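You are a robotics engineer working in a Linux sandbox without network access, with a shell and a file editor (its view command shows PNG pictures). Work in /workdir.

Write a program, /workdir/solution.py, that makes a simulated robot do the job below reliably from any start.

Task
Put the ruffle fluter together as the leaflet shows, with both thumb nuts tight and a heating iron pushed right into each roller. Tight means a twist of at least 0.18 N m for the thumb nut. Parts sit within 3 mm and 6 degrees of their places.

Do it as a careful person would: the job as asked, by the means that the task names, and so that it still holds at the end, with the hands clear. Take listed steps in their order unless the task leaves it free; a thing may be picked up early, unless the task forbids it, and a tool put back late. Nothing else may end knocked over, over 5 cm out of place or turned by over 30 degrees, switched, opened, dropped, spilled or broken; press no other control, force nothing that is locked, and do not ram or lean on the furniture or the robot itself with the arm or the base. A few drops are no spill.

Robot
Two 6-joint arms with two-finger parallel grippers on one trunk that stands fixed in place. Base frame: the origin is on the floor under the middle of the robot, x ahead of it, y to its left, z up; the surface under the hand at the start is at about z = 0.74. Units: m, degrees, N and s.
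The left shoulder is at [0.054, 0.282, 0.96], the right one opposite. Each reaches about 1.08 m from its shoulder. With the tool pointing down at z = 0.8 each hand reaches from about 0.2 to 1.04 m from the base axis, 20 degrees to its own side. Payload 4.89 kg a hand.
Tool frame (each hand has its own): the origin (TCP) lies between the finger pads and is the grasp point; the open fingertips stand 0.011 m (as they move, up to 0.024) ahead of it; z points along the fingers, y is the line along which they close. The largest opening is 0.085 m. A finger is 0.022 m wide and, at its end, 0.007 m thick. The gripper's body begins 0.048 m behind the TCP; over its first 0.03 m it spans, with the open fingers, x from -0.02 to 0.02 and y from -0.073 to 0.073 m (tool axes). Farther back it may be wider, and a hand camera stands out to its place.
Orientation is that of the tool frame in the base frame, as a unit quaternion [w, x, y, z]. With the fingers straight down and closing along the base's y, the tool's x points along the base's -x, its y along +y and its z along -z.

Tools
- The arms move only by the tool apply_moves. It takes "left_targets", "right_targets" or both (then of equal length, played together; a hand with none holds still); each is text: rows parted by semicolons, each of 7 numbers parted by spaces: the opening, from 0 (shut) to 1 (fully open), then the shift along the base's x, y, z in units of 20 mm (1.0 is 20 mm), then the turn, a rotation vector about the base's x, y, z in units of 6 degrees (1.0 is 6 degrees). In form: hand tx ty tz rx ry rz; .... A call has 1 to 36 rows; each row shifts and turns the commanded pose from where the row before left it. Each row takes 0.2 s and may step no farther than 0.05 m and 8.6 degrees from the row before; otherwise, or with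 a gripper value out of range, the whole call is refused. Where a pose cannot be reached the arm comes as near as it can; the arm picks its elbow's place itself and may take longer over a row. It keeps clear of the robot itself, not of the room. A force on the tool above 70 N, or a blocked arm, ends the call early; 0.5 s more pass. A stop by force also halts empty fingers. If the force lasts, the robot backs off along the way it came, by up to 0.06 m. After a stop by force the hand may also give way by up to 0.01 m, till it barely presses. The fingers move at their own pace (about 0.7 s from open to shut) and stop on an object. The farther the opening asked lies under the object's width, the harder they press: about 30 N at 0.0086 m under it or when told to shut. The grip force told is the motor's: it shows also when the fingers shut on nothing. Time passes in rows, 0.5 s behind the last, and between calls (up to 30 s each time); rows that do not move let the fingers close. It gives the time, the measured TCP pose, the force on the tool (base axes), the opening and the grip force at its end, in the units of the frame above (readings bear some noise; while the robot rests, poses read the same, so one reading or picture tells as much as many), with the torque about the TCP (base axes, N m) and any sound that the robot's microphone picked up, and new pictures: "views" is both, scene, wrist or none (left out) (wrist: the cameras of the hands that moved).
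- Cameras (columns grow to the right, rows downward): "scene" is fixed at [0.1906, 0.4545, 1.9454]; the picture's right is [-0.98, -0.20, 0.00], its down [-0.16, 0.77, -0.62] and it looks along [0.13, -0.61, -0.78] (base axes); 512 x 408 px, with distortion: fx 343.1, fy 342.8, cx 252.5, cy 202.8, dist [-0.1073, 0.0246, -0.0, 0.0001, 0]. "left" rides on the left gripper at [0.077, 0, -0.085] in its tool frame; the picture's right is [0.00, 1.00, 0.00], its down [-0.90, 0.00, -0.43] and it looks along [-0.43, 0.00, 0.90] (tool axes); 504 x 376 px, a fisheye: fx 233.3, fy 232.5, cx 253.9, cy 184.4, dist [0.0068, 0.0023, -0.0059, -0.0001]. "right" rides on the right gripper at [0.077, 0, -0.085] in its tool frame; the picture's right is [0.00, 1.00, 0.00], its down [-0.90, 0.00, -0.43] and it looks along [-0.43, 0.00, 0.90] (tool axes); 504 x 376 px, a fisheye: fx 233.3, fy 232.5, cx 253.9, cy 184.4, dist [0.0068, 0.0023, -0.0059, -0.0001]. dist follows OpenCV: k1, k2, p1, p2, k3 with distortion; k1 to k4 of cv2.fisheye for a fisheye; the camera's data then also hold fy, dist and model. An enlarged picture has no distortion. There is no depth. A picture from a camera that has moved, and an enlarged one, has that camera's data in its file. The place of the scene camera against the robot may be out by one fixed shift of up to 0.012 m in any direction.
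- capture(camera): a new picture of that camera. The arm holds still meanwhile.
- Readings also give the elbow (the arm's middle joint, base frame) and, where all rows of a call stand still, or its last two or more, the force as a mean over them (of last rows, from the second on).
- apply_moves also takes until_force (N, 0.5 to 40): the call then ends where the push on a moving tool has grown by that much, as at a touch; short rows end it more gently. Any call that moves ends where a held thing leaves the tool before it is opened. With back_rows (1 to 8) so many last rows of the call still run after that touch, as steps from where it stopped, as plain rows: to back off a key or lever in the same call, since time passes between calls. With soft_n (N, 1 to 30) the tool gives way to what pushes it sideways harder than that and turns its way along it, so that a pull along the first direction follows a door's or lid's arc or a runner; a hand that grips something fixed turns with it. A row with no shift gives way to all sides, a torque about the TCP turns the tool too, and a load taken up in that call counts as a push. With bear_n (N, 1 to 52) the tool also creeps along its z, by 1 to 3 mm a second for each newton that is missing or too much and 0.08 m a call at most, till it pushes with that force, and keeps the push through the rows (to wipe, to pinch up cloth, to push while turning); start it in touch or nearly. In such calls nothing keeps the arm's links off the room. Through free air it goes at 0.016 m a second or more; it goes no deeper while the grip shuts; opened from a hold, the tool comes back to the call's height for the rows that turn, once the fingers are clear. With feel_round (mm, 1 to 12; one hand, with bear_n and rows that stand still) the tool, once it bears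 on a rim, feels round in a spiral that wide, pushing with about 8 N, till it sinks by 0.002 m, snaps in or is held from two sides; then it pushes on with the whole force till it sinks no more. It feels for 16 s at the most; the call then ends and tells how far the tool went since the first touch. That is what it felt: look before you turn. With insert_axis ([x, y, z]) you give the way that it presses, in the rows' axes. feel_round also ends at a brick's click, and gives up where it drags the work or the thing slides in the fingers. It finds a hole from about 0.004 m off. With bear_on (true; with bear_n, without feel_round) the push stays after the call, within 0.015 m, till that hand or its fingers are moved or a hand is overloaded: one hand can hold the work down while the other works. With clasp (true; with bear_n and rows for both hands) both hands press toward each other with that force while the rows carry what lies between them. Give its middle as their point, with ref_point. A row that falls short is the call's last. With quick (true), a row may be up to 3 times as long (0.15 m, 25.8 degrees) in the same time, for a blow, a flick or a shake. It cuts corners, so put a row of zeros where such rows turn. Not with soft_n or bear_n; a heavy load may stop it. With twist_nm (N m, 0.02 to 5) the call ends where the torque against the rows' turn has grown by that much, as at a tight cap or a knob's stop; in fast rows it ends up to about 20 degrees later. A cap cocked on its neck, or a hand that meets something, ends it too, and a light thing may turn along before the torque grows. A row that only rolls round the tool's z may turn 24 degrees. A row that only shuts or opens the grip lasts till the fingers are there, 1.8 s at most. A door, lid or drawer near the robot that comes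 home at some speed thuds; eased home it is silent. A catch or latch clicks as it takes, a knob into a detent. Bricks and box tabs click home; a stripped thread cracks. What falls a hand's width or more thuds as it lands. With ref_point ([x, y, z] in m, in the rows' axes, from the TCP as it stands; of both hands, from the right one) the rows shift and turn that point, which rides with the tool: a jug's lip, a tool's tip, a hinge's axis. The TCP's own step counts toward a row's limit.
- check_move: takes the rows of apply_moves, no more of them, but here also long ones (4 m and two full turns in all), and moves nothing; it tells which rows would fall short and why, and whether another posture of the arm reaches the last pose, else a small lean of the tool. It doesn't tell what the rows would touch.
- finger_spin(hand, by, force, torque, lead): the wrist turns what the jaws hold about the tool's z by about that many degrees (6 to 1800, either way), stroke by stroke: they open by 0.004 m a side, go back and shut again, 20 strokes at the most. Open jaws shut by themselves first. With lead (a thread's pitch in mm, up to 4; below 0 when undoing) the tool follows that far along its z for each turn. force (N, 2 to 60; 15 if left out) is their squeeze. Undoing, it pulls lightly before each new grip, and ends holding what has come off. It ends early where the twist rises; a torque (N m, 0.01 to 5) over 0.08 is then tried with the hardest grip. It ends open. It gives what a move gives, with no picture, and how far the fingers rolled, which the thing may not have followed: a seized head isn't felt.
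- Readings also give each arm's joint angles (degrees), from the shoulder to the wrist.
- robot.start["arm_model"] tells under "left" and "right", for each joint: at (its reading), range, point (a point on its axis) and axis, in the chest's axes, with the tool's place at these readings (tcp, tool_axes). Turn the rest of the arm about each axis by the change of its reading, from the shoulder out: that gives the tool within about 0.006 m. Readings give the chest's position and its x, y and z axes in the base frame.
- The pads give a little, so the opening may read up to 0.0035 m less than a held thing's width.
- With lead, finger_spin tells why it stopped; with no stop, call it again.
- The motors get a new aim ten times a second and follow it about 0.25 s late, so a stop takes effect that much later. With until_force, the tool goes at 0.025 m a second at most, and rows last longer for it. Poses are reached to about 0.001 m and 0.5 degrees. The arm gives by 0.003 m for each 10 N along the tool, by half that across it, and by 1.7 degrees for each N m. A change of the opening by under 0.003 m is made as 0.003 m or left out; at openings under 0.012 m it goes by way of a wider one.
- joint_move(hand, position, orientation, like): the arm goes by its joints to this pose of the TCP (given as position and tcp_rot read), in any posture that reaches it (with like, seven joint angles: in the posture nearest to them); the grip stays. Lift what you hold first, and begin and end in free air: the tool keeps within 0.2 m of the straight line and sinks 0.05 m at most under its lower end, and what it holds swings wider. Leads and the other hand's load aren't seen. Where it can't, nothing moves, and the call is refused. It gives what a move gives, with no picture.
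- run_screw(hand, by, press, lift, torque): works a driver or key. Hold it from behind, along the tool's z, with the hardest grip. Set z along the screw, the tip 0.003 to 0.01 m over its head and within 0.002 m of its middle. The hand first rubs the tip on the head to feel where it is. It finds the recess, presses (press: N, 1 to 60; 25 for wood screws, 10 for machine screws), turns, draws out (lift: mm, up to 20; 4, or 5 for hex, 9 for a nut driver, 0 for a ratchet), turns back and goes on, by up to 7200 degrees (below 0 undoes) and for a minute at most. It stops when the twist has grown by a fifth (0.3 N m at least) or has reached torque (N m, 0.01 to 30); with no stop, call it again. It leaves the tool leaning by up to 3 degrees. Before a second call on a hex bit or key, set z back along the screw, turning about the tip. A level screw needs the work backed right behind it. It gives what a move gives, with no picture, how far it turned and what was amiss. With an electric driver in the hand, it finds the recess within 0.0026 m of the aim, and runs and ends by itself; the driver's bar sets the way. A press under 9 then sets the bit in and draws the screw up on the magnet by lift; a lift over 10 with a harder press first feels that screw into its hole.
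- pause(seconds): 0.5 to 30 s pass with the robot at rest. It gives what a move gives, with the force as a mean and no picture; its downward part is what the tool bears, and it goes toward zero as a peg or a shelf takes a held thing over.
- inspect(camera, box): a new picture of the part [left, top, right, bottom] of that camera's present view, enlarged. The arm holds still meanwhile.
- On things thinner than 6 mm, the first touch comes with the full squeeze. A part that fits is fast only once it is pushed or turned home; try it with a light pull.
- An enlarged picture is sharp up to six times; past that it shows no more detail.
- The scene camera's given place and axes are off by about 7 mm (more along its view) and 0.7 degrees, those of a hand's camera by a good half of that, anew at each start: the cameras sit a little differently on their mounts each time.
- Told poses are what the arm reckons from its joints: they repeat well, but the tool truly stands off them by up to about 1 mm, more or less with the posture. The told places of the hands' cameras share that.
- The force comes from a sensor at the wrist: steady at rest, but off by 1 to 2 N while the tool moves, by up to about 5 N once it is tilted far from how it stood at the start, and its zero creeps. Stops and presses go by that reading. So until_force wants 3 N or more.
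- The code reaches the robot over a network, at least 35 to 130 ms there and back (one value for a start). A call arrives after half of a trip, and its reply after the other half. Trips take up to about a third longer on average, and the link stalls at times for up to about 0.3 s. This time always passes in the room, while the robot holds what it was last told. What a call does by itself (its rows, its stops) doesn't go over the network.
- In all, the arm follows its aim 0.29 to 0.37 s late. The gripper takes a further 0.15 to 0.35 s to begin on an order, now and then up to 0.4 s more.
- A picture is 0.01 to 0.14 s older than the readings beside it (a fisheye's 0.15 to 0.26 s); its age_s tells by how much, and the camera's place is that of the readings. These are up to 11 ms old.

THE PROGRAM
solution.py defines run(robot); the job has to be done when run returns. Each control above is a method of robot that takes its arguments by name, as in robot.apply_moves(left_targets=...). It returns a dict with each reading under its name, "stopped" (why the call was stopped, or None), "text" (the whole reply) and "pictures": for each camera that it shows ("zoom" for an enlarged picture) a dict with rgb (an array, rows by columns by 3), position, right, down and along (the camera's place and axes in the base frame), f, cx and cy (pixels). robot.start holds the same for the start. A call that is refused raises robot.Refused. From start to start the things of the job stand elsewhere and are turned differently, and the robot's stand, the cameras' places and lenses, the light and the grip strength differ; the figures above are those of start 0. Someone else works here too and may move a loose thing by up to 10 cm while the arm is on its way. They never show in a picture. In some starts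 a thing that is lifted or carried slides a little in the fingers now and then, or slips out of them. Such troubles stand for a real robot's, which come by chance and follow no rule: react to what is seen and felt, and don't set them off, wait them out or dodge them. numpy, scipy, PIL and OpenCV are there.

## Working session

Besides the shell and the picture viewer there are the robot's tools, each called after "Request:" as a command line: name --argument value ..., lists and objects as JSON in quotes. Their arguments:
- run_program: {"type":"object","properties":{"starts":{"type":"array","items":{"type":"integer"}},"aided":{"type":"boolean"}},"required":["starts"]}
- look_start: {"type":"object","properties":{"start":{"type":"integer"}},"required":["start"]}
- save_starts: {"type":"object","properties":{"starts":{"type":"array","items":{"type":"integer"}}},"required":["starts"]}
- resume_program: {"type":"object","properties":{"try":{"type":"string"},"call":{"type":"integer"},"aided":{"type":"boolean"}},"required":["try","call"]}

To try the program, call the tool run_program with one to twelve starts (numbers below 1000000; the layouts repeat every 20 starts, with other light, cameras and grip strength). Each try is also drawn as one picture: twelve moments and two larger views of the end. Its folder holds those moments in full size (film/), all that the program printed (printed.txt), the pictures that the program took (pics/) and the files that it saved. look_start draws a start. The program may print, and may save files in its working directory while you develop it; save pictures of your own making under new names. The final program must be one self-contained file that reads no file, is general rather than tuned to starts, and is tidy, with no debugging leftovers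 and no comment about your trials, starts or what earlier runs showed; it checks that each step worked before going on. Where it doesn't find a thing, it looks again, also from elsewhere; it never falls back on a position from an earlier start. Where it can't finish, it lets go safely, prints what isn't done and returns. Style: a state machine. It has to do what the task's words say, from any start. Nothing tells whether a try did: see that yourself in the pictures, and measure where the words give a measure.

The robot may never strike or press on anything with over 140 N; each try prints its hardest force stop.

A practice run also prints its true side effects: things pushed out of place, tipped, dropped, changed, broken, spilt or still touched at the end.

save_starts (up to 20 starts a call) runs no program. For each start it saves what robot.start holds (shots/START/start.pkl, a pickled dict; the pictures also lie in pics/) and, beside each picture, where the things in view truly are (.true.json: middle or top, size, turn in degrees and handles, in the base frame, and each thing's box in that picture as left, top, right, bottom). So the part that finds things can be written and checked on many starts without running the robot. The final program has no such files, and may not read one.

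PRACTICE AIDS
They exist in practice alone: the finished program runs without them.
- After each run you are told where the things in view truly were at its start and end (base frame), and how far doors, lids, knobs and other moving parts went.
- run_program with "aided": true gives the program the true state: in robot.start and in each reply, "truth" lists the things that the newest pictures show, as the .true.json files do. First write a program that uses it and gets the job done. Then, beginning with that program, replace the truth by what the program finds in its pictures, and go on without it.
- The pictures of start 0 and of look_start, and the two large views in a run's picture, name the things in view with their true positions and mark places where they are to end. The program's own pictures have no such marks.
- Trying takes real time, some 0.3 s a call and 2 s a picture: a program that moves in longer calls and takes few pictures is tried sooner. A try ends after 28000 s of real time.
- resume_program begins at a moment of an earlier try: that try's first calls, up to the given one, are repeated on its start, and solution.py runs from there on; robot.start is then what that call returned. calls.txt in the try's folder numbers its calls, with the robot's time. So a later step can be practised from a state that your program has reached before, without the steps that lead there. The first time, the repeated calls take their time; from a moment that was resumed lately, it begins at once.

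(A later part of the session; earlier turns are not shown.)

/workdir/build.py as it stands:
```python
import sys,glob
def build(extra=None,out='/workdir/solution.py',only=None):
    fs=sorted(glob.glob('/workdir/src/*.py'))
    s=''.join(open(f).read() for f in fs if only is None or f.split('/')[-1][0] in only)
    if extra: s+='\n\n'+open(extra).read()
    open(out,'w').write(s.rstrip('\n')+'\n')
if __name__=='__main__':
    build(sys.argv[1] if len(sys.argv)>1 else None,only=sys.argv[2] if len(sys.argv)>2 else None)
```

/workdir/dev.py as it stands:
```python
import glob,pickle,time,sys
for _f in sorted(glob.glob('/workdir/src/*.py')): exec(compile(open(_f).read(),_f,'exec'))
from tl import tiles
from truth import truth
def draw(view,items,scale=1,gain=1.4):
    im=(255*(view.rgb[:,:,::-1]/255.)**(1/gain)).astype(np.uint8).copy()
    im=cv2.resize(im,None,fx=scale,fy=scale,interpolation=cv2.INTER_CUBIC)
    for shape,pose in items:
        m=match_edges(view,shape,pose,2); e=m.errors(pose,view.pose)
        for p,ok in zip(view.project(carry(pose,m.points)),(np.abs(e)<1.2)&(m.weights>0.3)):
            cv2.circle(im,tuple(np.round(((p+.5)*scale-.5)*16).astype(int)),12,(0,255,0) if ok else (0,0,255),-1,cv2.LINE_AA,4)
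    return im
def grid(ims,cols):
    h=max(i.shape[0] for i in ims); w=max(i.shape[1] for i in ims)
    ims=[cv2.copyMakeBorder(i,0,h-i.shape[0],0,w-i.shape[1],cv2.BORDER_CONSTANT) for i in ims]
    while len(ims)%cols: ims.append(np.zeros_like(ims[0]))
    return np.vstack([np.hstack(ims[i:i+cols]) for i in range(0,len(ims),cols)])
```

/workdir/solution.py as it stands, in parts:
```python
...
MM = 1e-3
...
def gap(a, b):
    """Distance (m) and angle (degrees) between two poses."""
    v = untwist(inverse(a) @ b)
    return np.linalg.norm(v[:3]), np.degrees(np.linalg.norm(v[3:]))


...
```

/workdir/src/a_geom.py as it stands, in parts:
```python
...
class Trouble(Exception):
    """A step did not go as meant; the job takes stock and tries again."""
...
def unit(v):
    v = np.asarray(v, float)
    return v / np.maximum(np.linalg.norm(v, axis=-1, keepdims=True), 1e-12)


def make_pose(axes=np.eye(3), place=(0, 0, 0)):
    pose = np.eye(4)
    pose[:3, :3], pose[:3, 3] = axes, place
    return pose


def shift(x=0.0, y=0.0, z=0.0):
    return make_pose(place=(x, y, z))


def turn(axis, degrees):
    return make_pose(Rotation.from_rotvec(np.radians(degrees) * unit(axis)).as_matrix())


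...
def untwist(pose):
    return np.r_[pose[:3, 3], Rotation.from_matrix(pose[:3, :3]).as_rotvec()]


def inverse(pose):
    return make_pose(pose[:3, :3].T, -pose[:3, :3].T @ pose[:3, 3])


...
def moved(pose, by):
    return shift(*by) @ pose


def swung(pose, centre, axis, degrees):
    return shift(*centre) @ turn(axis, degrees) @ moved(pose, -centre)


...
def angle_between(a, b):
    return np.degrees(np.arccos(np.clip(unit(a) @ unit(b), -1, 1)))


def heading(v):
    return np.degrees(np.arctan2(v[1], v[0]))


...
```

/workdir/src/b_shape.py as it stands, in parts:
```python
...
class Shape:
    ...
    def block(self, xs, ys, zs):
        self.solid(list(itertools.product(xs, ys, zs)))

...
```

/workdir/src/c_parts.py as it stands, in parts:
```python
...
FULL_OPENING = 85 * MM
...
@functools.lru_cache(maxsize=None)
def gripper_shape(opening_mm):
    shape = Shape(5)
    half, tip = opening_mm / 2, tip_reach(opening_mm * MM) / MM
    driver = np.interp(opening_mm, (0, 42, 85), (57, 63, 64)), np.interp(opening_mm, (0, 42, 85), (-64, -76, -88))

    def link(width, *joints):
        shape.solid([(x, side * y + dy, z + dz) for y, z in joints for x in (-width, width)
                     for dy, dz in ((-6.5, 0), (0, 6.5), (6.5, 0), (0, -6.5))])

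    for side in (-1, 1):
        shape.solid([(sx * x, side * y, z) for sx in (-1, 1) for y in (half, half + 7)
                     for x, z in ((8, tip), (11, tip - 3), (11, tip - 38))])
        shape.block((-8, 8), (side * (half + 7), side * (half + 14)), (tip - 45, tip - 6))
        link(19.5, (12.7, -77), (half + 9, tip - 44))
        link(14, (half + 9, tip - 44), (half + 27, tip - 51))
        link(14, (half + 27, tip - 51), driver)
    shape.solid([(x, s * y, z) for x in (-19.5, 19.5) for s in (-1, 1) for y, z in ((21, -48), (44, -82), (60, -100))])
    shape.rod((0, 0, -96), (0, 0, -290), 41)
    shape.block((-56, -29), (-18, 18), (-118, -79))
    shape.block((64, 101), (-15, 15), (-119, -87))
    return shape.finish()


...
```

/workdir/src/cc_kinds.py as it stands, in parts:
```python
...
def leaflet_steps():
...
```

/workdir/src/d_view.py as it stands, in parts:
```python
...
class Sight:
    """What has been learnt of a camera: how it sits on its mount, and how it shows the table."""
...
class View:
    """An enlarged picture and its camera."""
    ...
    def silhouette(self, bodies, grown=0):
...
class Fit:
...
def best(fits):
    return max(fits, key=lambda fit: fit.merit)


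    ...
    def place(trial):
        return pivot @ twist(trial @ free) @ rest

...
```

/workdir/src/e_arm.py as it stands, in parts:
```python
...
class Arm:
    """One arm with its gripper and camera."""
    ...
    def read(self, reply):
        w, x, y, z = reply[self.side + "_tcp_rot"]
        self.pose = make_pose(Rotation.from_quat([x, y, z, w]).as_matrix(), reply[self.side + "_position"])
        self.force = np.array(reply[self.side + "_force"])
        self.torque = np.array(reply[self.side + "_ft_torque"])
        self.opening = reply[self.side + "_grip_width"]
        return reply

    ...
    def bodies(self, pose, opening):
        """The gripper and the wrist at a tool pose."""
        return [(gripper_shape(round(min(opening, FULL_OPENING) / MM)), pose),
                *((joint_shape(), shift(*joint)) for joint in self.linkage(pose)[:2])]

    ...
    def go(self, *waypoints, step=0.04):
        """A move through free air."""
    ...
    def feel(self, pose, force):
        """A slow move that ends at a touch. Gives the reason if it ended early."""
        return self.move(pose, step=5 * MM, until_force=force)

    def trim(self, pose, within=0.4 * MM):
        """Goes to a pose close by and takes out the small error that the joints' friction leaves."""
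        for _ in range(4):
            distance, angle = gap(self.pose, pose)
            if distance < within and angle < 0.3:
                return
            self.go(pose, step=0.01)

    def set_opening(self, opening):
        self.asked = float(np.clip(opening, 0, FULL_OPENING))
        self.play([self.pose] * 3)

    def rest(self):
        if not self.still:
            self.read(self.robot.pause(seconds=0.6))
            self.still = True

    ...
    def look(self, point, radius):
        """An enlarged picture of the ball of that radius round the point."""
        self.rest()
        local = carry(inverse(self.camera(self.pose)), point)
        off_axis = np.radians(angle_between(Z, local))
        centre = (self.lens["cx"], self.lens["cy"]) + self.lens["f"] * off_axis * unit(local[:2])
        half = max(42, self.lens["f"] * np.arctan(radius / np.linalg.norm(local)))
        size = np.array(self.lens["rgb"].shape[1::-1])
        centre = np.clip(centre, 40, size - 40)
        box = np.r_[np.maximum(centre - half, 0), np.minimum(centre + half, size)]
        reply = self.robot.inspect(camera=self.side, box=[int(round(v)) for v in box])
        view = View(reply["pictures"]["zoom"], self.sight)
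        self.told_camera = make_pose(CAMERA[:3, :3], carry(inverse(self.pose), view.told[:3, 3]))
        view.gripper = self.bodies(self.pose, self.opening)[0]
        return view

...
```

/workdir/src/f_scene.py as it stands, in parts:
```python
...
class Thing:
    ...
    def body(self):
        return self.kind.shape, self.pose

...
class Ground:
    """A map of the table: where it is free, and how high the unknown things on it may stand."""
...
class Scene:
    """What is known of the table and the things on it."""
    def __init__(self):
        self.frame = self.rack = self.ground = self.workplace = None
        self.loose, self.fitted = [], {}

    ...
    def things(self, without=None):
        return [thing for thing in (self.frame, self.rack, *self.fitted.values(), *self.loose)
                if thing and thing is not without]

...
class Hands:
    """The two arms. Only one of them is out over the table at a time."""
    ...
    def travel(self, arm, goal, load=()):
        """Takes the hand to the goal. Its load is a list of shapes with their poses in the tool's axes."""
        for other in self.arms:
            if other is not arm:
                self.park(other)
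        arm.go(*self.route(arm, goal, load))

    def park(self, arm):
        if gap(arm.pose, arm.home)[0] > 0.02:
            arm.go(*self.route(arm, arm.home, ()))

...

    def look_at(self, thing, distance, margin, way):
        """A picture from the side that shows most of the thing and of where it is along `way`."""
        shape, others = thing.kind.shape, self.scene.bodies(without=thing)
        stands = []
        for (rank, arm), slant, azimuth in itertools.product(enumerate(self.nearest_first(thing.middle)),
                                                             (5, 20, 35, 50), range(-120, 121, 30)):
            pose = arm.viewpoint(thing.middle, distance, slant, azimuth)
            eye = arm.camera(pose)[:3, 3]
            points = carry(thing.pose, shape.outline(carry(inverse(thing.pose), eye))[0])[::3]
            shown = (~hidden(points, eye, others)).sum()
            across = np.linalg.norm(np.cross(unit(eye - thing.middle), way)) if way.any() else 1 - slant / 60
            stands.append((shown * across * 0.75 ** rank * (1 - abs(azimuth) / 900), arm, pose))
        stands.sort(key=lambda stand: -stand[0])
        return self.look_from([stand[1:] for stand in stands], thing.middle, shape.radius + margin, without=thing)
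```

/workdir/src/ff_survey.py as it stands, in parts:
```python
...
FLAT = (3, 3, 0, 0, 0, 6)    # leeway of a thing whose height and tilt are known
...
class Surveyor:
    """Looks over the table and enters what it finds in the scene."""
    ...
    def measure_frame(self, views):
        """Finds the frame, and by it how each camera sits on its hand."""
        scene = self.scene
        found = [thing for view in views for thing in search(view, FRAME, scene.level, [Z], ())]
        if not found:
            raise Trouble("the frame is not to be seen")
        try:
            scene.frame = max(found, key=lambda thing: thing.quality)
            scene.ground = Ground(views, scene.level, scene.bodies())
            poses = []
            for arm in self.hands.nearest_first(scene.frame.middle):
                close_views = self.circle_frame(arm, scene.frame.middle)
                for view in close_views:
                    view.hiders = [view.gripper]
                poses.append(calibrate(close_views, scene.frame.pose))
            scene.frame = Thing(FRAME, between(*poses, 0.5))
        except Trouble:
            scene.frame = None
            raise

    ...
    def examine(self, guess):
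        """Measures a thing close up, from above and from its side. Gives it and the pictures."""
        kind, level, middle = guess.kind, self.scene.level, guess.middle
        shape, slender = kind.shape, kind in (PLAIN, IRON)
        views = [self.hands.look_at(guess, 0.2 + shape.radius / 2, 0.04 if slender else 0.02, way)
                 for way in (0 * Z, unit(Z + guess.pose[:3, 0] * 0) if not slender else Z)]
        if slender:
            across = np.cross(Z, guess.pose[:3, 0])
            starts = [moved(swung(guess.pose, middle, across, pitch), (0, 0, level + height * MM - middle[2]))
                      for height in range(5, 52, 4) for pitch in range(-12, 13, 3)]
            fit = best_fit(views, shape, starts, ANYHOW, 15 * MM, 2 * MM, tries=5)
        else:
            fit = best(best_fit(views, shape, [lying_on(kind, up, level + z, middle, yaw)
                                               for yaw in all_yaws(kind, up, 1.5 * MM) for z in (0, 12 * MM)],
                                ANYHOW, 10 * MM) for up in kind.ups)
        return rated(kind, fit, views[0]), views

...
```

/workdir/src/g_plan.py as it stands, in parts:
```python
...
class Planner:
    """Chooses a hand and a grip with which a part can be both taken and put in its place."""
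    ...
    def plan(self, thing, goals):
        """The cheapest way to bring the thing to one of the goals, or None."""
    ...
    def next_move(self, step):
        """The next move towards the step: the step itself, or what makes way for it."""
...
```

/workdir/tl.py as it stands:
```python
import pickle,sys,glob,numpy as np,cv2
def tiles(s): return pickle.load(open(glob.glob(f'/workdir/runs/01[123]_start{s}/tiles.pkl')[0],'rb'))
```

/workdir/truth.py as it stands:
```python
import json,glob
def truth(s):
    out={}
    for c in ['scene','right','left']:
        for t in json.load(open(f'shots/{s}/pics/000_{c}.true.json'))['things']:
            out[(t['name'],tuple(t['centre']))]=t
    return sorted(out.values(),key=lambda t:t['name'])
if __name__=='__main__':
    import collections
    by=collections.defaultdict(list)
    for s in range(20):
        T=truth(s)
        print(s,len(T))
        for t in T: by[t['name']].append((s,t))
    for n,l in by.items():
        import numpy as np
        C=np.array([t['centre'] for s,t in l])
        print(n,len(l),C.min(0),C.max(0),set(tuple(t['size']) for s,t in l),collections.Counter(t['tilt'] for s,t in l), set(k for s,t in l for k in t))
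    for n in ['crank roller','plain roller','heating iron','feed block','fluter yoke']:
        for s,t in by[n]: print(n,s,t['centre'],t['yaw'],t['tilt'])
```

```bash
cd /workdir && python3 - <<'E'
p='src/f_scene.py'; s=open(p).read()
s=s.replace('''    def look_at(self, thing, distance, margin, way):
        """A picture from the side that shows most of the thing and of where it is along `way`."""''','''    def look_at(self, thing, distance, margin, ways):
        """A picture from the side that shows most of the thing and of where it is along those ways."""''')
s=s.replace('''            across = np.linalg.norm(np.cross(unit(eye - thing.middle), way)) if way.any() else 1 - slant / 60
''','''            across = np.linalg.norm(np.cross(unit(eye - thing.middle), ways), axis=1).prod()
''')
open(p,'w').write(s)
p='src/ff_survey.py'; s=open(p).read()
s=s.replace('''        views = [self.hands.look_at(guess, 0.2 + shape.radius / 2, 0.04 if slender else 0.02, way)
                 for way in (0 * Z, unit(Z + guess.pose[:3, 0] * 0) if not slender else Z)]
''','''        views = [self.hands.look_at(guess, 0.2 + shape.radius / 2, 0.045 if slender else 0.02, ways)
                 for ways in ([X, Y] * 3, [Z] + [guess.pose[:3, 0]] * 3 * slender)]
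''')
open(p,'w').write(s)
E
cat > src/h_job.py <<'E'
# ---------------------------------------------------------------- the job

SQUEEZE = 9 * MM        # how far under a part's width the fingers are driven
TIGHT = 0.26            # N m, for a thumb nut
PITCH = 1.0             # mm, of the studs
MOST_MOVES = 9          # for one step


class State(enum.Enum):
    SURVEY = enum.auto()
    CHOOSE = enum.auto()
    PICK = enum.auto()
    CARRY = enum.auto()
    LINE_UP = enum.auto()
    INSERT = enum.auto()
    TIGHTEN = enum.auto()
    LET_GO = enum.auto()
    CHECK = enum.auto()
    RECOVER = enum.auto()
    FINISH = enum.auto()
    END = enum.auto()


class Job:
    """The state machine. Each state is a method of its name, which gives the next state."""

    def __init__(self, robot):
        self.robot, self.scene = robot, Scene()
        self.hands = Hands(robot, self.scene)
        self.surveyor, self.planner = Surveyor(self.hands), Planner(self.hands)
        self.steps = leaflet_steps()
        self.plan = None
        self.grasp = None       # the pose of the held part in the tool's axes
        self.fluter = None      # the pose of the frame as the working hand last saw it
        self.moves = self.tries = 0

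    def run(self):
        state = State.SURVEY
        while state is not State.END:
            try:
                state = getattr(self, state.name.lower())()
            except (Trouble, self.robot.Refused) as trouble:
                print(f"{state.name}: {trouble}")
                self.moves += 1
                state = {State.RECOVER: State.FINISH, State.FINISH: State.END}.get(state, State.RECOVER)
        undone = [step.name for step in self.undone]
        print("Not done: " + ", ".join(undone) if undone else "The fluter is put together.")

    @property
    def undone(self):
        return [step for step in self.steps if step not in self.scene.fitted]

    @property
    def arm(self):
        return self.plan.arm

    @property
    def load(self):
        return [(self.plan.thing.kind.shape, self.grasp)]

    def holding(self):
        return self.grasp is not None and -4.5 * MM < self.arm.opening - self.plan.grip.width < 2 * MM

    def tool_for(self, before):
        """The tool pose that puts the held part that far before its goal."""
        goal = self.plan.goal
        return self.fluter @ moved(goal.place, -before * goal.way_in) @ inverse(self.grasp)

    def short_of_goal(self):
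        goal = self.plan.goal
        return (goal.place - inverse(self.fluter) @ self.arm.pose @ self.grasp)[:3, 3] @ goal.way_in

    def survey(self):
        self.surveyor.survey([step.kind for step in self.undone])
        return State.CHOOSE

    def choose(self):
        if not self.undone or self.moves >= MOST_MOVES:
            return State.FINISH
        self.moves += 1
        self.plan = self.planner.next_move(self.undone[0])
        return State.PICK

    def pick(self):
        arm, thing, grip = self.arm, self.plan.thing, self.plan.grip
        shape = thing.kind.shape
        arm.asked = min(self.plan.opening, FULL_OPENING)
        self.hands.travel(arm, thing.pose @ grip.tool @ shift(z=-HOVER))
        view = self.hands.look(arm, thing.middle, shape.radius + 12 * MM, without=thing)
        fit = best_fit([view], shape, [swung(thing.pose, thing.middle, Z, a) for a in (0, -4, 4)], FLAT, 8 * MM)
        if fit.share < 0.45:
            raise Trouble(f"the {thing.kind.name} is not where it was seen")
        distance, angle = gap(thing.pose, fit.pose)
        thing.pose = fit.pose
        if distance > 4 * MM or angle > 7 and thing.kind is not NUT:
            return State.CHOOSE
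        tool = thing.pose @ grip.tool
        arm.go(tool @ shift(z=-0.8 * HOVER), step=0.01)
        if arm.feel(tool, 6):
            raise Trouble(f"the fingers met something on their way to the {thing.kind.name}")
        arm.trim(tool)
        arm.set_opening(grip.width - SQUEEZE)
        self.grasp = inverse(arm.pose) @ thing.pose
        self.grasp = moved(self.grasp, (inverse(grip.tool) - self.grasp)[:3, 3] * Y)
        if not self.holding():
            raise Trouble(f"the fingers did not shut on the {thing.kind.name}")
        self.scene.loose.remove(thing)
        self.fluter, self.tries = self.scene.frame.pose, 0
        arm.go(moved(arm.pose, 0.03 * Z), step=0.01)
        return State.CARRY

    def see_held(self):
        """Measures how the part lies in the fingers. Gives the picture."""
        arm, kind = self.arm, self.plan.thing.kind
        if not self.holding():
            raise Trouble(f"the {kind.name} has slipped out")
        arm.rest()
        held = Thing(kind, arm.pose @ self.grasp)
        view = self.hands.look(arm, held.middle, max(kind.shape.radius + 8 * MM, 40 * MM))
        axes, pads = arm.pose[:3, :3], carry(arm.pose, (0, 0, 0.015))
        leeway = (3, 0.5, 3, 1, 5, 1)
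        fit = best_fit([view], kind.shape, [held.pose], leeway, axes=axes)
        if fit.share < 0.6:
            starts = [moved(swung(held.pose, pads, axes[:, 1], angle), axes @ (x * MM, 0, z * MM))
                      for angle in range(-30, 31, 5) for x in range(-8, 9, 2) for z in range(-4, 13, 2)]
            fit = best([fit, best_fit([view], kind.shape, starts, leeway, axes=axes, tries=6)])
        if fit.share < 0.35:
            raise Trouble(f"the {kind.name} does not show in the fingers")
        self.grasp = inverse(arm.pose) @ fit.pose
        view.hiders.append((kind.shape, fit.pose))
        return view

    def carry(self):
        self.see_held()
        self.hands.travel(self.arm, self.tool_for(self.plan.goal.lead_in + 4 * MM), self.load)
        return State.LINE_UP

    def line_up(self):
        view = self.see_held()
        frame = self.scene.frame
        view.hiders = [body for body in view.hiders if body[0] is not FRAME.shape]
        fit = best_fit([view], FRAME.shape, [frame.pose], (1.5, 1.5, 0, 0, 0, 0), tries=1)
        self.fluter = fit.pose if fit.share > 0.5 and gap(fit.pose, frame.pose)[0] < 3 * MM else frame.pose
        self.arm.trim(self.tool_for(self.plan.goal.lead_in))
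        return State.INSERT

    def insert(self):
        arm, goal, stand_off = self.arm, self.plan.goal, self.plan.stand_off
        arm.feel(self.tool_for(stand_off or -3 * MM), 8)
        if not self.holding():
            raise Trouble(f"the {goal.kind.name} has slipped out")
        if self.short_of_goal() < (stand_off + 2.5 * MM if not goal.screwed else 15 * MM):
            return State.TIGHTEN if goal.screwed else State.LET_GO
        self.tries += 1
        arm.go(self.tool_for(goal.lead_in + 2 * MM), step=0.01)
        if self.tries > 3:
            raise Trouble(f"the {goal.kind.name} does not go in")
        return State.LINE_UP

    def tighten(self):
        arm = self.arm
        for _ in range(6):
            reply = arm.read(self.robot.finger_spin(hand=arm.side, by=1800, force=15, torque=TIGHT, lead=PITCH))
            print(reply["text"])
            if reply["stopped"]:
                break
        return State.LET_GO

    def let_go(self):
        arm, goal = self.arm, self.plan.goal
        arm.set_opening(self.plan.grip.width + LET_GO)
        self.grasp = None
        self.scene.loose.append(Thing(goal.kind, self.scene.frame.pose @ goal.place))
        back = -self.fluter[:3, :3] @ goal.way_in
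        arm.go(moved(arm.pose, back * max(0.03, goal.lead_in * (goal.kind is not IRON) - self.plan.stand_off)), step=0.015)
        return State.CHECK

    def check(self):
        """Measures where the part has come to rest."""
        scene, goal, step = self.scene, self.plan.goal, self.undone[0]
        thing, axes = scene.loose[-1], scene.frame.pose[:3, :3]
        way = axes @ goal.way_in
        view = self.hands.look_at(thing, 0.2, 0.025, [way])
        starts = [moved(thing.pose, -way * before) for before in np.arange(0, goal.lead_in, 2 * MM)]
        fit = best_fit([view], thing.kind.shape, starts, (1, 1, 2, 3, 2, 2), axes=axes)
        if fit.share < 0.4:
            raise Trouble(f"the {thing.kind.name} is not to be seen in its place")
        thing.pose = fit.pose
        misses = [gap(scene.frame.pose @ step.place @ twin, fit.pose) for twin in step.kind.twins]
        if thing.kind is step.kind and any(distance < 2.2 * MM and angle < 5 for distance, angle in misses):
            scene.loose.remove(thing)
            scene.fitted[step] = Thing(step.kind, scene.frame.pose @ step.place)
            self.moves = 0
        return State.CHOOSE

    def recover(self):
        return State.FINISH

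    def finish(self):
        for arm in self.hands.arms:
            self.hands.park(arm)
        return State.END


def run(robot):
    Job(robot).run()
E
cat > dbg.py <<'E'
# ---- development harness (not part of the final program)
import pickle, time, os
DBG = dict(stop_after=None, resume=None)
exec(open('/workdir/dbg_opts.py').read())
class Spy:
    def __init__(s, robot): s.robot, s.calls, s.pics = robot, 0, 0
    def __getattr__(s, k):
        f = getattr(s.robot, k)
        if not callable(f) or k == 'Refused': return f
        def call(**a):
            r = f(**a); s.calls += 1
            if 'clock' in r: s.clock = r['clock']
            if r.get('stopped') or k == 'finger_spin':
                log('   stop', k, r.get('stopped'), r['text'][:400].replace('\n', ' | ') if k == 'finger_spin' else '')
            return r
        return call
LOG = []
def log(*a):
    with open('log.txt', 'a') as f: f.write(' '.join(str(x) for x in a) + '\n')
def r1(v, k=1): return np.round(np.asarray(v, float), k).tolist()
def show(p): v = untwist(p); return r1(np.r_[v[:3] / MM, np.degrees(v[3:])])
SHAPES = {id(k.shape): k.name for k in (FRAME, RACK, HALF, DOUBLE, BUFFER, CRANK, PLAIN, YOKE, NUT, FEED, IRON)}
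def name_of(shape):
    return SHAPES.get(id(shape)) or next(('gripper', o) for o in range(86) if gripper_shape(o) is shape)
_look = Arm.look
VIEWS = []
def look(self, point, radius):
    v = _look(self, point, radius); v.n = len(VIEWS); v.call = self.robot.calls; v.fits = []; v.state = STATE[0]; v.side = self.side; v.tool = self.pose
    VIEWS.append(v); return v
Arm.look = look
_best_fit = best_fit
def best_fit(views, shape, starts, *a, **k):
    fit = _best_fit(views, shape, starts, *a, **k)
    for v in views:
        if hasattr(v, 'fits'): v.fits.append((name_of(shape), fit.pose, fit.share, starts[0], [(name_of(s), p) for s, p in v.hiders]))
    if STATE[0] != 'survey': log('   fit', views[0].n, name_of(shape), 'share', round(fit.share, 2), 'merit', round(fit.merit), 'vs start', show(inverse(starts[0]) @ fit.pose))
    return fit
SAVED = [0]
def flush(final=False):
    os.makedirs('views', exist_ok=True)
    for v in VIEWS[SAVED[0]:]:
        pickle.dump(dict(jpg=cv2.imencode('.png', v.rgb.astype(np.uint8))[1] if DBG.get('png') else cv2.imencode('.jpg', v.rgb.astype(np.uint8), [1, 97, cv2.IMWRITE_JPEG_SAMPLING_FACTOR, cv2.IMWRITE_JPEG_SAMPLING_FACTOR_444])[1], told=v.told, f=v.f, centre=v.centre, mount=v.sight.mount, colour=v.sight.table_colour,
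                         fits=v.fits, state=v.state, side=v.side, tool=v.tool, gripper=name_of(v.gripper[0]), call=v.call), open(f'views/{v.n:03d}.pkl', 'wb'))
    for k in range(SAVED[0], len(VIEWS)): VIEWS[k] = None
    SAVED[0] = len(VIEWS)
STATE = ['']
def snapshot(job):
    sc = job.scene
    th = lambda t: t and (t.kind.name, t.pose, t.quality)
    return dict(frame=th(sc.frame), rack=th(sc.rack), loose=[th(t) for t in sc.loose], fitted={s.name: th(t) for s, t in sc.fitted.items()},
                ground=sc.ground and sc.ground.__dict__, workplace=sc.workplace, sights=[(a.sight.mount, a.sight.table_colour, a.told_camera, a.asked) for a in job.hands.arms], rounds=job.surveyor.rounds)
def restore(job, d):
    K = {k.name: k for k in (FRAME, RACK, HALF, DOUBLE, BUFFER, CRANK, PLAIN, YOKE, NUT, FEED, IRON)}
    th = lambda t: t and Thing(K[t[0]], t[1], t[2]); sc = job.scene
    sc.frame, sc.rack, sc.loose = th(d['frame']), th(d['rack']), [th(t) for t in d['loose']]
    sc.fitted = {s: th(d['fitted'][s.name]) for s in job.steps if s.name in d['fitted']}
    sc.ground = Ground.__new__(Ground); sc.ground.__dict__.update(d['ground']); sc.workplace = d['workplace']
    for a, (m, c, t, asked) in zip(job.hands.arms, d['sights']): a.sight.mount, a.sight.table_colour, a.told_camera, a.asked = m, c, t, asked
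    job.surveyor.rounds = d['rounds']
def wrap(name):
    f = getattr(Job, name)
    def g(self):
        STATE[0] = name; t0 = time.process_time(); spy = self.robot
        if name == 'survey' and DBG['resume']:
            restore(self, pickle.load(open(DBG['resume'], 'rb'))); DBG['resume'] = None
            return State.CHOOSE
        if name == 'choose':
            os.makedirs('snap', exist_ok=True); pickle.dump(snapshot(self), open(f'snap/{spy.calls}.pkl', 'wb'))
            if DBG['stop_after'] is not None and len(self.scene.fitted) >= DBG['stop_after']: return State.FINISH
        log(name.upper(), 'call', spy.calls, 't', getattr(spy, 'clock', 0), self.undone[0].name if name == 'choose' and self.undone else '')
        try:
            return f(self)
        except Exception as e:
            log('   !!!', type(e).__name__, e); raise
        finally:
            p, sc = self.plan, self.scene
            if name == 'survey' and sc.frame:
                for a in self.hands.arms: log('   mount', a.side, show(a.sight.mount))
                for t in sc.things(): log('   ', t.kind.name, r1(t.middle, 4), 'yaw', round(heading(t.pose[:3, 0]), 1), 'up', r1(t.pose[2, :3], 2), 'q', round(t.quality, 2))
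            if name == 'choose' and p:
                log('   plan', p.arm.side, p.thing.kind.name, r1(p.thing.middle, 3), '->', p.goal.name, 'tilts', round(angle_between(-Z, (p.thing.pose @ p.grip.tool)[:3, 2])), round(angle_between(-Z, (p.goal.place @ p.grip.tool)[:3, 2])),
                    'grip', r1(p.grip.tool[:3, 3] / MM), r1(p.grip.tool[:3, 0], 2), 'open', r1(p.opening / MM), 'standoff', r1(p.stand_off / MM), 'cost', r1(p.cost), 'goalcost', r1(p.goal.cost), 'cpu', r1(time.process_time() - t0))
            if name in ('pick', 'carry', 'line_up') and self.grasp is not None:
                log('   opening', r1(p.arm.opening / MM), 'grasp vs nominal (tool axes)', r1((carry(self.grasp, p.thing.kind.shape.middle) - carry(inverse(p.grip.tool), p.thing.kind.shape.middle)) / MM), show(self.grasp @ p.grip.tool)[3:])
            if name in ('insert', 'tighten') and self.grasp is not None:
                log('   short', r1(self.short_of_goal() / MM), 'off', show(inverse(self.fluter) @ p.arm.pose @ self.grasp @ inverse(p.goal.place) @ make_pose(place=p.goal.place[:3, 3]))[3:], r1(((inverse(self.fluter) @ p.arm.pose @ self.grasp) - p.goal.place)[:3, 3] / MM), 'force', r1(p.arm.force))
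            flush()
    setattr(Job, name, g)
for _s in State:
    if _s is not State.END: wrap(_s.name.lower())
def run(robot):
    t0 = time.time(); spy = Spy(robot); job = Job(spy); job.run()
    print('calls', spy.calls, 'views', len(VIEWS), 'clock', spy.clock, 'real', round(time.time() - t0))
E
echo "DBG.update(stop_after=0)" > dbg_opts.py
cat > sv.py <<'E'
# show saved views with their fits: sv.py RUN n n n ... [-s scale] [-c cols] [-g]
from dev import *
K={k.name:k for k in(FRAME,RACK,HALF,DOUBLE,BUFFER,CRANK,PLAIN,YOKE,NUT,FEED,IRON)}
def shape_of(n): return K[n].shape if isinstance(n,str) else gripper_shape(n[1])
def rundir(r): return r if '/' in r else sorted(glob.glob(f'/workdir/runs/*{r}'))[-1]
def load_view(run,n):
    d=pickle.load(open(f'{rundir(run)}/views/{n:03d}.pkl','rb'))
    pic=dict(rgb=cv2.imdecode(d['jpg'],1),right=d['told'][:3,0],down=d['told'][:3,1],along=d['told'][:3,2],position=d['told'][:3,3],f=d['f'],cx=d['centre'][0],cy=d['centre'][1])
    v=View(pic,Sight(d['mount'],d['colour'])); v.gripper=(shape_of(d['gripper']),d['tool']); v.hiders=[v.gripper]; v.d=d; return v
def picture(run,n,scale=1,grip=False,plain=False):
    v=load_view(run,n); d=v.d; im=draw(v,[],scale)
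    fits=[] if plain else d['fits'] if d['state']!='survey' else sorted(d['fits'],key=lambda f:-f[2])[:12]
    last={}
    for f in fits: last[(f[0],*np.round(f[1][:2,3]/.03))]=max(f,last.get((f[0],*np.round(f[1][:2,3]/.03)),f),key=lambda f:f[2])
    for name,pose,share,start,hiders in last.values():
        v.hiders=[(shape_of(a),b) for a,b in hiders]
        o=draw(v,[(shape_of(name),pose)],scale); m=(o!=draw(v,[],scale)).any(2); im[m]=o[m]
    if grip:
        for c in v.gripper[0].corners:
            m=v.silhouette([(type('S',(),dict(corners=[c])),v.gripper[1])])
            for k in cv2.findContours(cv2.resize(m,None,fx=scale,fy=scale,interpolation=cv2.INTER_NEAREST),cv2.RETR_EXTERNAL,cv2.CHAIN_APPROX_SIMPLE)[0]: cv2.polylines(im,[k],True,(255,200,0),1)
    cv2.putText(im,f"{n} {d['state']} "+' '.join(f'{f[2]:.2f}' for f in last.values())[:30],(4,16),0,.55,(255,255,255),2); return im
if __name__=='__main__':
    import argparse; ap=argparse.ArgumentParser(); ap.add_argument('run'); ap.add_argument('n',nargs='+'); ap.add_argument('-s',type=float,default=1); ap.add_argument('-c',type=int,default=3); ap.add_argument('-g',action='store_true'); ap.add_argument('-p',action='store_true'); a=ap.parse_args()
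    ns=[(r,k) for x in a.n for r,y in [x.split(':') if ':' in x else (a.run,x)] for k in (range(int(y.split('-')[0]),int(y.split('-')[-1])+1))]
    im=grid([picture(r,n,max(1,int(a.s)),a.g,a.p) for r,n in ns],min(a.c,len(ns)))
    cv2.imwrite('v/a.png',im if a.s>=1 else cv2.resize(im,None,fx=a.s,fy=a.s,interpolation=cv2.INTER_AREA))
E
python3 build.py dbg.py && python3 -c "import solution" && ls -a | head -5; git status --short | head
```

```text
.
..
.gitignore
build.pybash: git: command not found
```

Request:
run_program --starts '[0]'

```text
start 0: the program ran to its end; ended at 176 s after 94 calls; force stops 0; side effects: none; picture: runs/014_start0/film.png
truly, at the start (base frame, m): half bearing middle [0.43, 0.173, 0.748], turned 23.0 degrees; half bearing middle [0.412, 0.109, 0.748], turned -59.0 degrees; double bearing middle [0.665, 0.275, 0.755], turned -117.0 degrees; rubber buffer middle [0.517, -0.163, 0.747], turned -135.0 degrees; half bearing middle [0.796, 0.023, 0.748], turned 28.0 degrees; half bearing middle [0.491, 0.123, 0.748], turned -82.0 degrees; double bearing middle [0.58, 0.199, 0.755], turned 52.0 degrees; rubber buffer middle [0.571, 0.104, 0.747], turned 99.0 degrees; crank roller middle [0.464, -0.265, 0.755], turned 154.0 degrees; plain roller middle [0.686, -0.317, 0.784], turned -95.0 degrees; heating iron middle [0.74, -0.307, 0.774], turned -95.0 degrees; heating iron middle [0.785, -0.311, 0.774], turned -95.0 degrees; fluter yoke middle [0.67, 0.086, 0.753], turned -121.0 degrees; feed block middle [0.469, 0.003, 0.767], turned 94.0 degrees; thumb nut middle [0.732, -0.039, 0.748], turned -93.0 degrees; thumb nut middle [0.591, -0.176, 0.748], turned 46.0 degrees
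truly, at the end (base frame, m): half bearing middle [0.43, 0.173, 0.748], turned 23.0 degrees; half bearing middle [0.412, 0.109, 0.748], turned -59.0 degrees; double bearing middle [0.665, 0.275, 0.755], turned -117.0 degrees; rubber buffer middle [0.517, -0.163, 0.747], turned -135.0 degrees; half bearing middle [0.796, 0.023, 0.748], turned 28.0 degrees; half bearing middle [0.491, 0.123, 0.748], turned -82.0 degrees; double bearing middle [0.58, 0.199, 0.755], turned 52.0 degrees; rubber buffer middle [0.571, 0.104, 0.747], turned 99.0 degrees; crank roller middle [0.464, -0.265, 0.755], turned 154.0 degrees; plain roller middle [0.686, -0.317, 0.784], turned -95.0 degrees; heating iron middle [0.74, -0.307, 0.774], turned -95.0 degrees; heating iron middle [0.785, -0.311, 0.774], turned -95.0 degrees; fluter yoke middle [0.67, 0.086, 0.753], turned -121.0 degrees; feed block middle [0.469, 0.003, 0.767], turned 94.0 degrees; thumb nut middle [0.732, -0.039, 0.748], turned -93.0 degrees; thumb nut middle [0.591, -0.176, 0.748], turned 46.0 degrees
Not done: left lower half bearing, right lower half bearing, crank roller, left double bearing, right double bearing, plain roller, left upper half bearing, right upper half bearing, left rubber buffer, right rubber buffer, yoke, left thumb nut, right thumb nut, feed block, lower heating iron, upper heating iron
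calls 94 views 30 clock 175.5 real 120
```

```bash
cd /workdir && cat runs/014_start0/log.txt && python3 sv.py 014_start0 12-29 -c 6 -s 0.5
```

```text
SURVEY call 0 t <function Spy.__getattr__.<locals>.call at 0x7fbd749ef4c0> 
   mount right [1.2, -0.0, -2.3, -0.2, 0.1, 0.1]
   mount left [0.1, 2.7, -2.9, -0.0, -0.2, -0.2]
    frame [0.5882, -0.0687, 0.8048] yaw -89.8 up [0.01, -0.01, 1.0] q 1.0
    rack [0.701, -0.3176, 0.7605] yaw -94.8 up [0.0, 0.0, 1.0] q 1.0
    plain roller [0.6866, -0.3165, 0.7849] yaw -94.9 up [0.0, -0.04, 1.0] q 0.82
    crank roller [0.4637, -0.2651, 0.7557] yaw 154.1 up [0.16, -0.01, 0.99] q 0.81
    yoke [0.6683, 0.0862, 0.7529] yaw 59.0 up [-0.0, 0.0, 1.0] q 0.85
    feed block [0.4686, 0.0037, 0.7667] yaw -85.3 up [0.0, 0.0, 1.0] q 0.79
    heating iron [0.7857, -0.3106, 0.7734] yaw -94.8 up [-0.01, -0.0, 1.0] q 0.7
    heating iron [0.7409, -0.3065, 0.7732] yaw -94.7 up [-0.01, -0.0, 1.0] q 0.73
    thumb nut [0.5904, -0.175, 0.7476] yaw -0.0 up [0.0, 0.0, 1.0] q 0.92
    thumb nut [0.7314, -0.0376, 0.7476] yaw 0.0 up [-0.0, -0.0, 1.0] q 0.87
    half bearing [0.7948, 0.0233, 0.7479] yaw 28.4 up [-0.0, 0.0, 1.0] q 0.82
    half bearing [0.4893, 0.123, 0.7479] yaw 98.3 up [0.0, 0.0, -1.0] q 0.78
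    half bearing [0.4112, 0.1087, 0.7479] yaw 121.2 up [0.0, 0.0, -1.0] q 0.72
    rubber buffer [0.5174, -0.1617, 0.747] yaw -133.9 up [-0.0, 0.0, 1.0] q 0.8
FINISH call 93 t 159.8 
```

View /workdir/v/a.png

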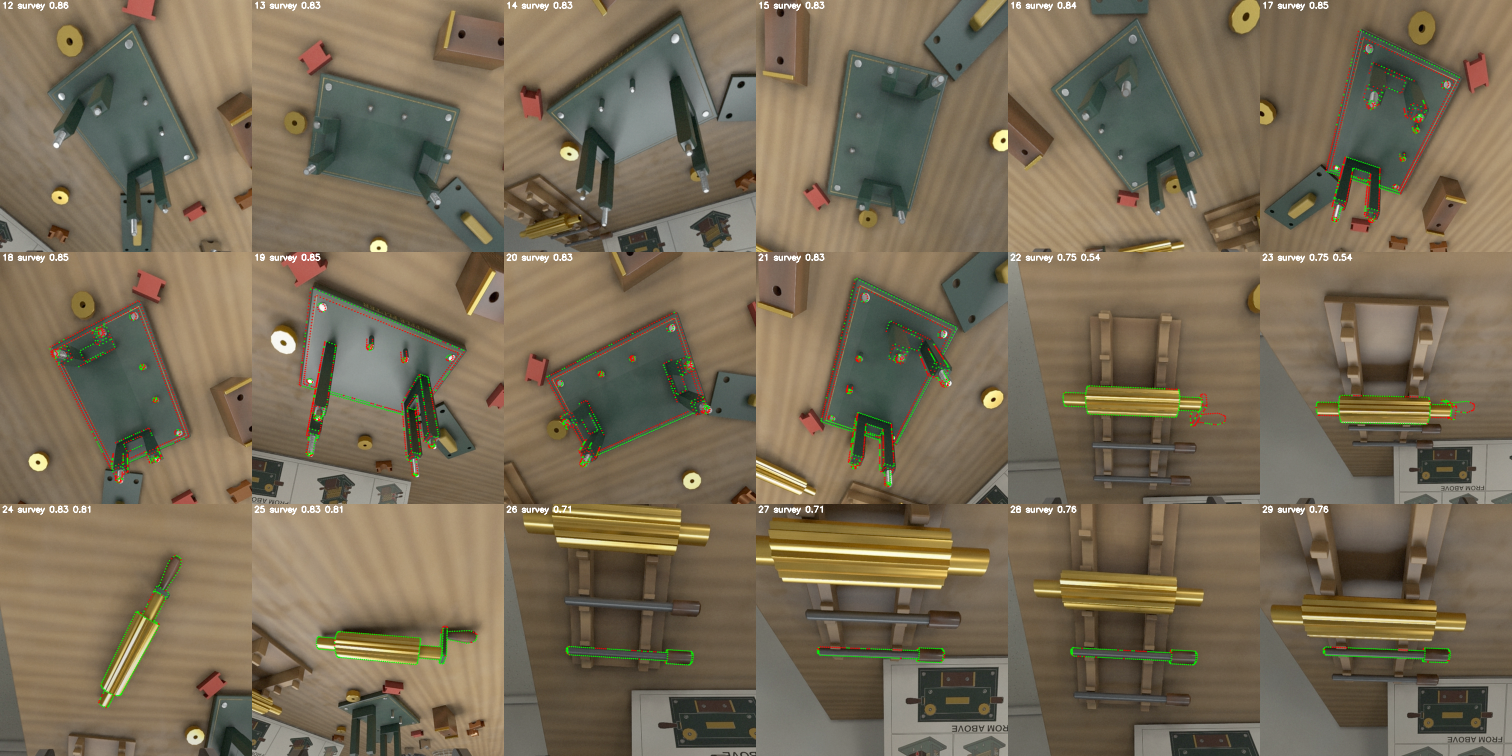

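```bash
cd /workdir && python3 sv.py 014_start0 0-11 -c 6 -s 0.5 && python3 -c "
from sv import *
for n in (0,6,9,10): d=load_view('014_start0',n).d; print(d['colour'],d['side'],[(f[0],round(f[2],2)) for f in d['fits']][:12])"
```

```text
[0.20072508 0.32234764] right [('plain roller', 0.57), ('heating iron', 0.6), ('thumb nut', 0.83), ('rubber buffer', 0.7), ('rack', 0.76)]
[0.17791319 0.29011488] left [('feed block', 0.0), ('heating iron', 0.0), ('double bearing', 0.0), ('double bearing', 0.0)]
[0.17791319 0.29011488] left [('frame', 0.06), ('yoke', 0.0), ('feed block', 0.0), ('feed block', 0.0), ('heating iron', 0.0), ('heating iron', 0.0), ('double bearing', 0.0), ('double bearing', 0.0), ('double bearing', 0.0)]
[0.17791319 0.29011488] left [('frame', 0.1), ('yoke', 0.0), ('feed block', 0.0), ('feed block', 0.0), ('thumb nut', 0.0), ('half bearing', 0.0), ('half bearing', 0.0), ('half bearing', 0.0), ('half bearing', 0.0), ('double bearing', 0.0), ('double bearing', 0.0), ('rubber buffer', 0.0)]
```

View /workdir/v/a.png

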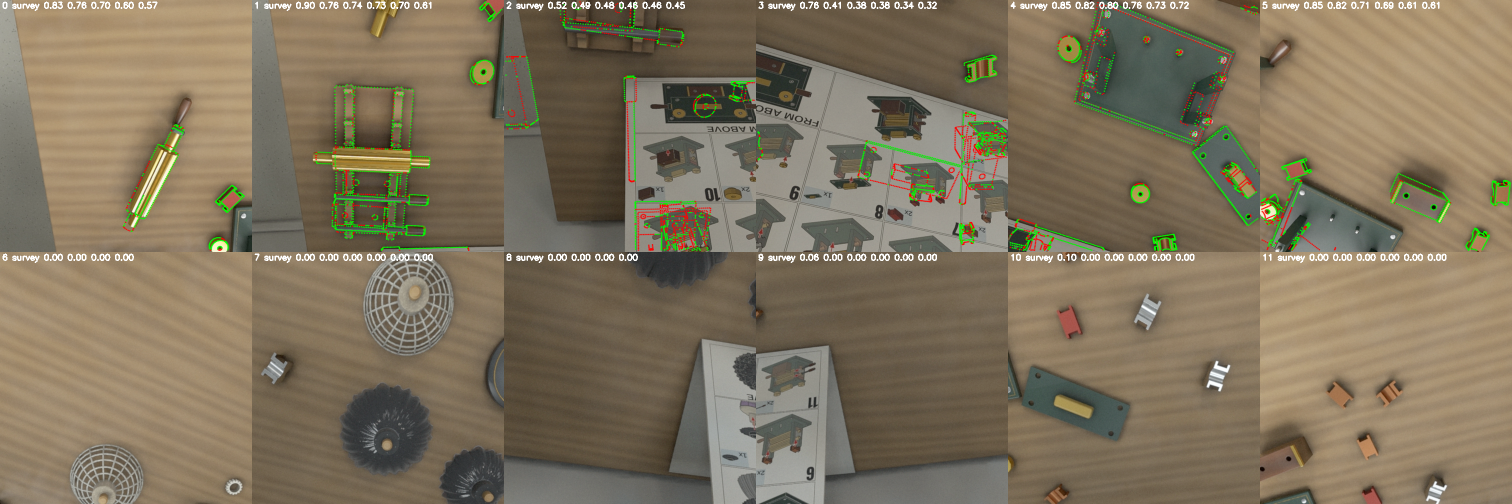

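```bash
cd /workdir && python3 - <<'E'
def sub(p,a,b):
    s=open(p).read(); assert s.count(a)==1,(p,a,s.count(a)); open(p,'w').write(s.replace(a,b))
sub('src/c_parts.py','def gripper_shape(opening_mm):','def gripper_shape(opening_mm, with_camera=True):')
sub('src/c_parts.py','''    shape.block((64, 101), (-15, 15), (-119, -87))
''','''    if with_camera:
        shape.block((64, 101), (-15, 15), (-119, -87))
''')
sub('src/e_arm.py','view.gripper = self.bodies(self.pose, self.opening)[0]','view.gripper = gripper_shape(round(self.opening / MM), False), self.pose')
sub('src/ff_survey.py','''            scene.frame = max(found, key=lambda thing: thing.quality)
''','''            rough = max(found, key=lambda thing: thing.quality).pose
            scene.frame = Thing(FRAME, shift(*rough[:2, 3], scene.level) @ turn(Z, heading(rough[:3, 0])))
''')
sub('dbg.py',"if gripper_shape(o) is shape)","if gripper_shape(o, False) is shape)")
sub('dbg.py',"range(86)","range(88)")
sub('dbg.py',"s.robot, s.calls, s.pics = robot, 0, 0","s.robot, s.calls, s.clock = robot, 0, 0")
sub('sv.py',"gripper_shape(n[1])","gripper_shape(n[1],False)")
E
cat > ed.py <<'E'
def sub(p,a,b):
    p='/workdir/'+p; s=open(p).read(); assert s.count(a)==1,(p,a,s.count(a)); open(p,'w').write(s.replace(a,b))
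def between(p,a,b,new):
    p='/workdir/'+p; s=open(p).read(); i=s.index(a); j=s.index(b,i); open(p,'w').write(s[:i]+new+s[j:])
E
echo "DBG.update(stop_after=3)" > dbg_opts.py; python3 build.py dbg.py
```

```text
(no output)
```

Request:
run_program --starts '[0]'

```text
start 0: the program ran to its end; ended at 380 s after 207 calls; force stops 0; side effects: none; picture: runs/015_start0/film.png
truly, at the start (base frame, m): half bearing middle [0.43, 0.173, 0.748], turned 23.0 degrees; half bearing middle [0.412, 0.109, 0.748], turned -59.0 degrees; double bearing middle [0.665, 0.275, 0.755], turned -117.0 degrees; rubber buffer middle [0.517, -0.163, 0.747], turned -135.0 degrees; half bearing middle [0.796, 0.023, 0.748], turned 28.0 degrees; half bearing middle [0.491, 0.123, 0.748], turned -82.0 degrees; double bearing middle [0.58, 0.199, 0.755], turned 52.0 degrees; rubber buffer middle [0.571, 0.104, 0.747], turned 99.0 degrees; crank roller middle [0.464, -0.265, 0.755], turned 154.0 degrees; plain roller middle [0.686, -0.317, 0.784], turned -95.0 degrees; heating iron middle [0.74, -0.307, 0.774], turned -95.0 degrees; heating iron middle [0.785, -0.311, 0.774], turned -95.0 degrees; fluter yoke middle [0.67, 0.086, 0.753], turned -121.0 degrees; feed block middle [0.469, 0.003, 0.767], turned 94.0 degrees; thumb nut middle [0.732, -0.039, 0.748], turned -93.0 degrees; thumb nut middle [0.591, -0.176, 0.748], turned 46.0 degrees
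truly, at the end (base frame, m): half bearing middle [0.6, -0.128, 0.782], turned 90.0 degrees; half bearing middle [0.412, 0.109, 0.748], turned -59.0 degrees; double bearing middle [0.665, 0.275, 0.755], turned -117.0 degrees; rubber buffer middle [0.517, -0.163, 0.747], turned -135.0 degrees; half bearing middle [0.6, -0.012, 0.782], turned 90.0 degrees; half bearing middle [0.491, 0.123, 0.748], turned -82.0 degrees; double bearing middle [0.58, 0.199, 0.755], turned 52.0 degrees; rubber buffer middle [0.571, 0.104, 0.747], turned 99.0 degrees; crank roller middle [0.6, -0.088, 0.779], turned -90.0 degrees; plain roller middle [0.686, -0.317, 0.784], turned -95.0 degrees; heating iron middle [0.74, -0.307, 0.774], turned -95.0 degrees; heating iron middle [0.785, -0.311, 0.774], turned -95.0 degrees; fluter yoke middle [0.67, 0.086, 0.753], turned -121.0 degrees; feed block middle [0.469, 0.003, 0.767], turned 94.0 degrees; thumb nut middle [0.732, -0.039, 0.748], turned -93.0 degrees; thumb nut middle [0.398, -0.091, 0.748], turned 136.0 degrees
Not done: left double bearing, right double bearing, plain roller, left upper half bearing, right upper half bearing, left rubber buffer, right rubber buffer, yoke, left thumb nut, right thumb nut, feed block, lower heating iron, upper heating iron
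calls 207 views 50 clock 379.5 real 304
```

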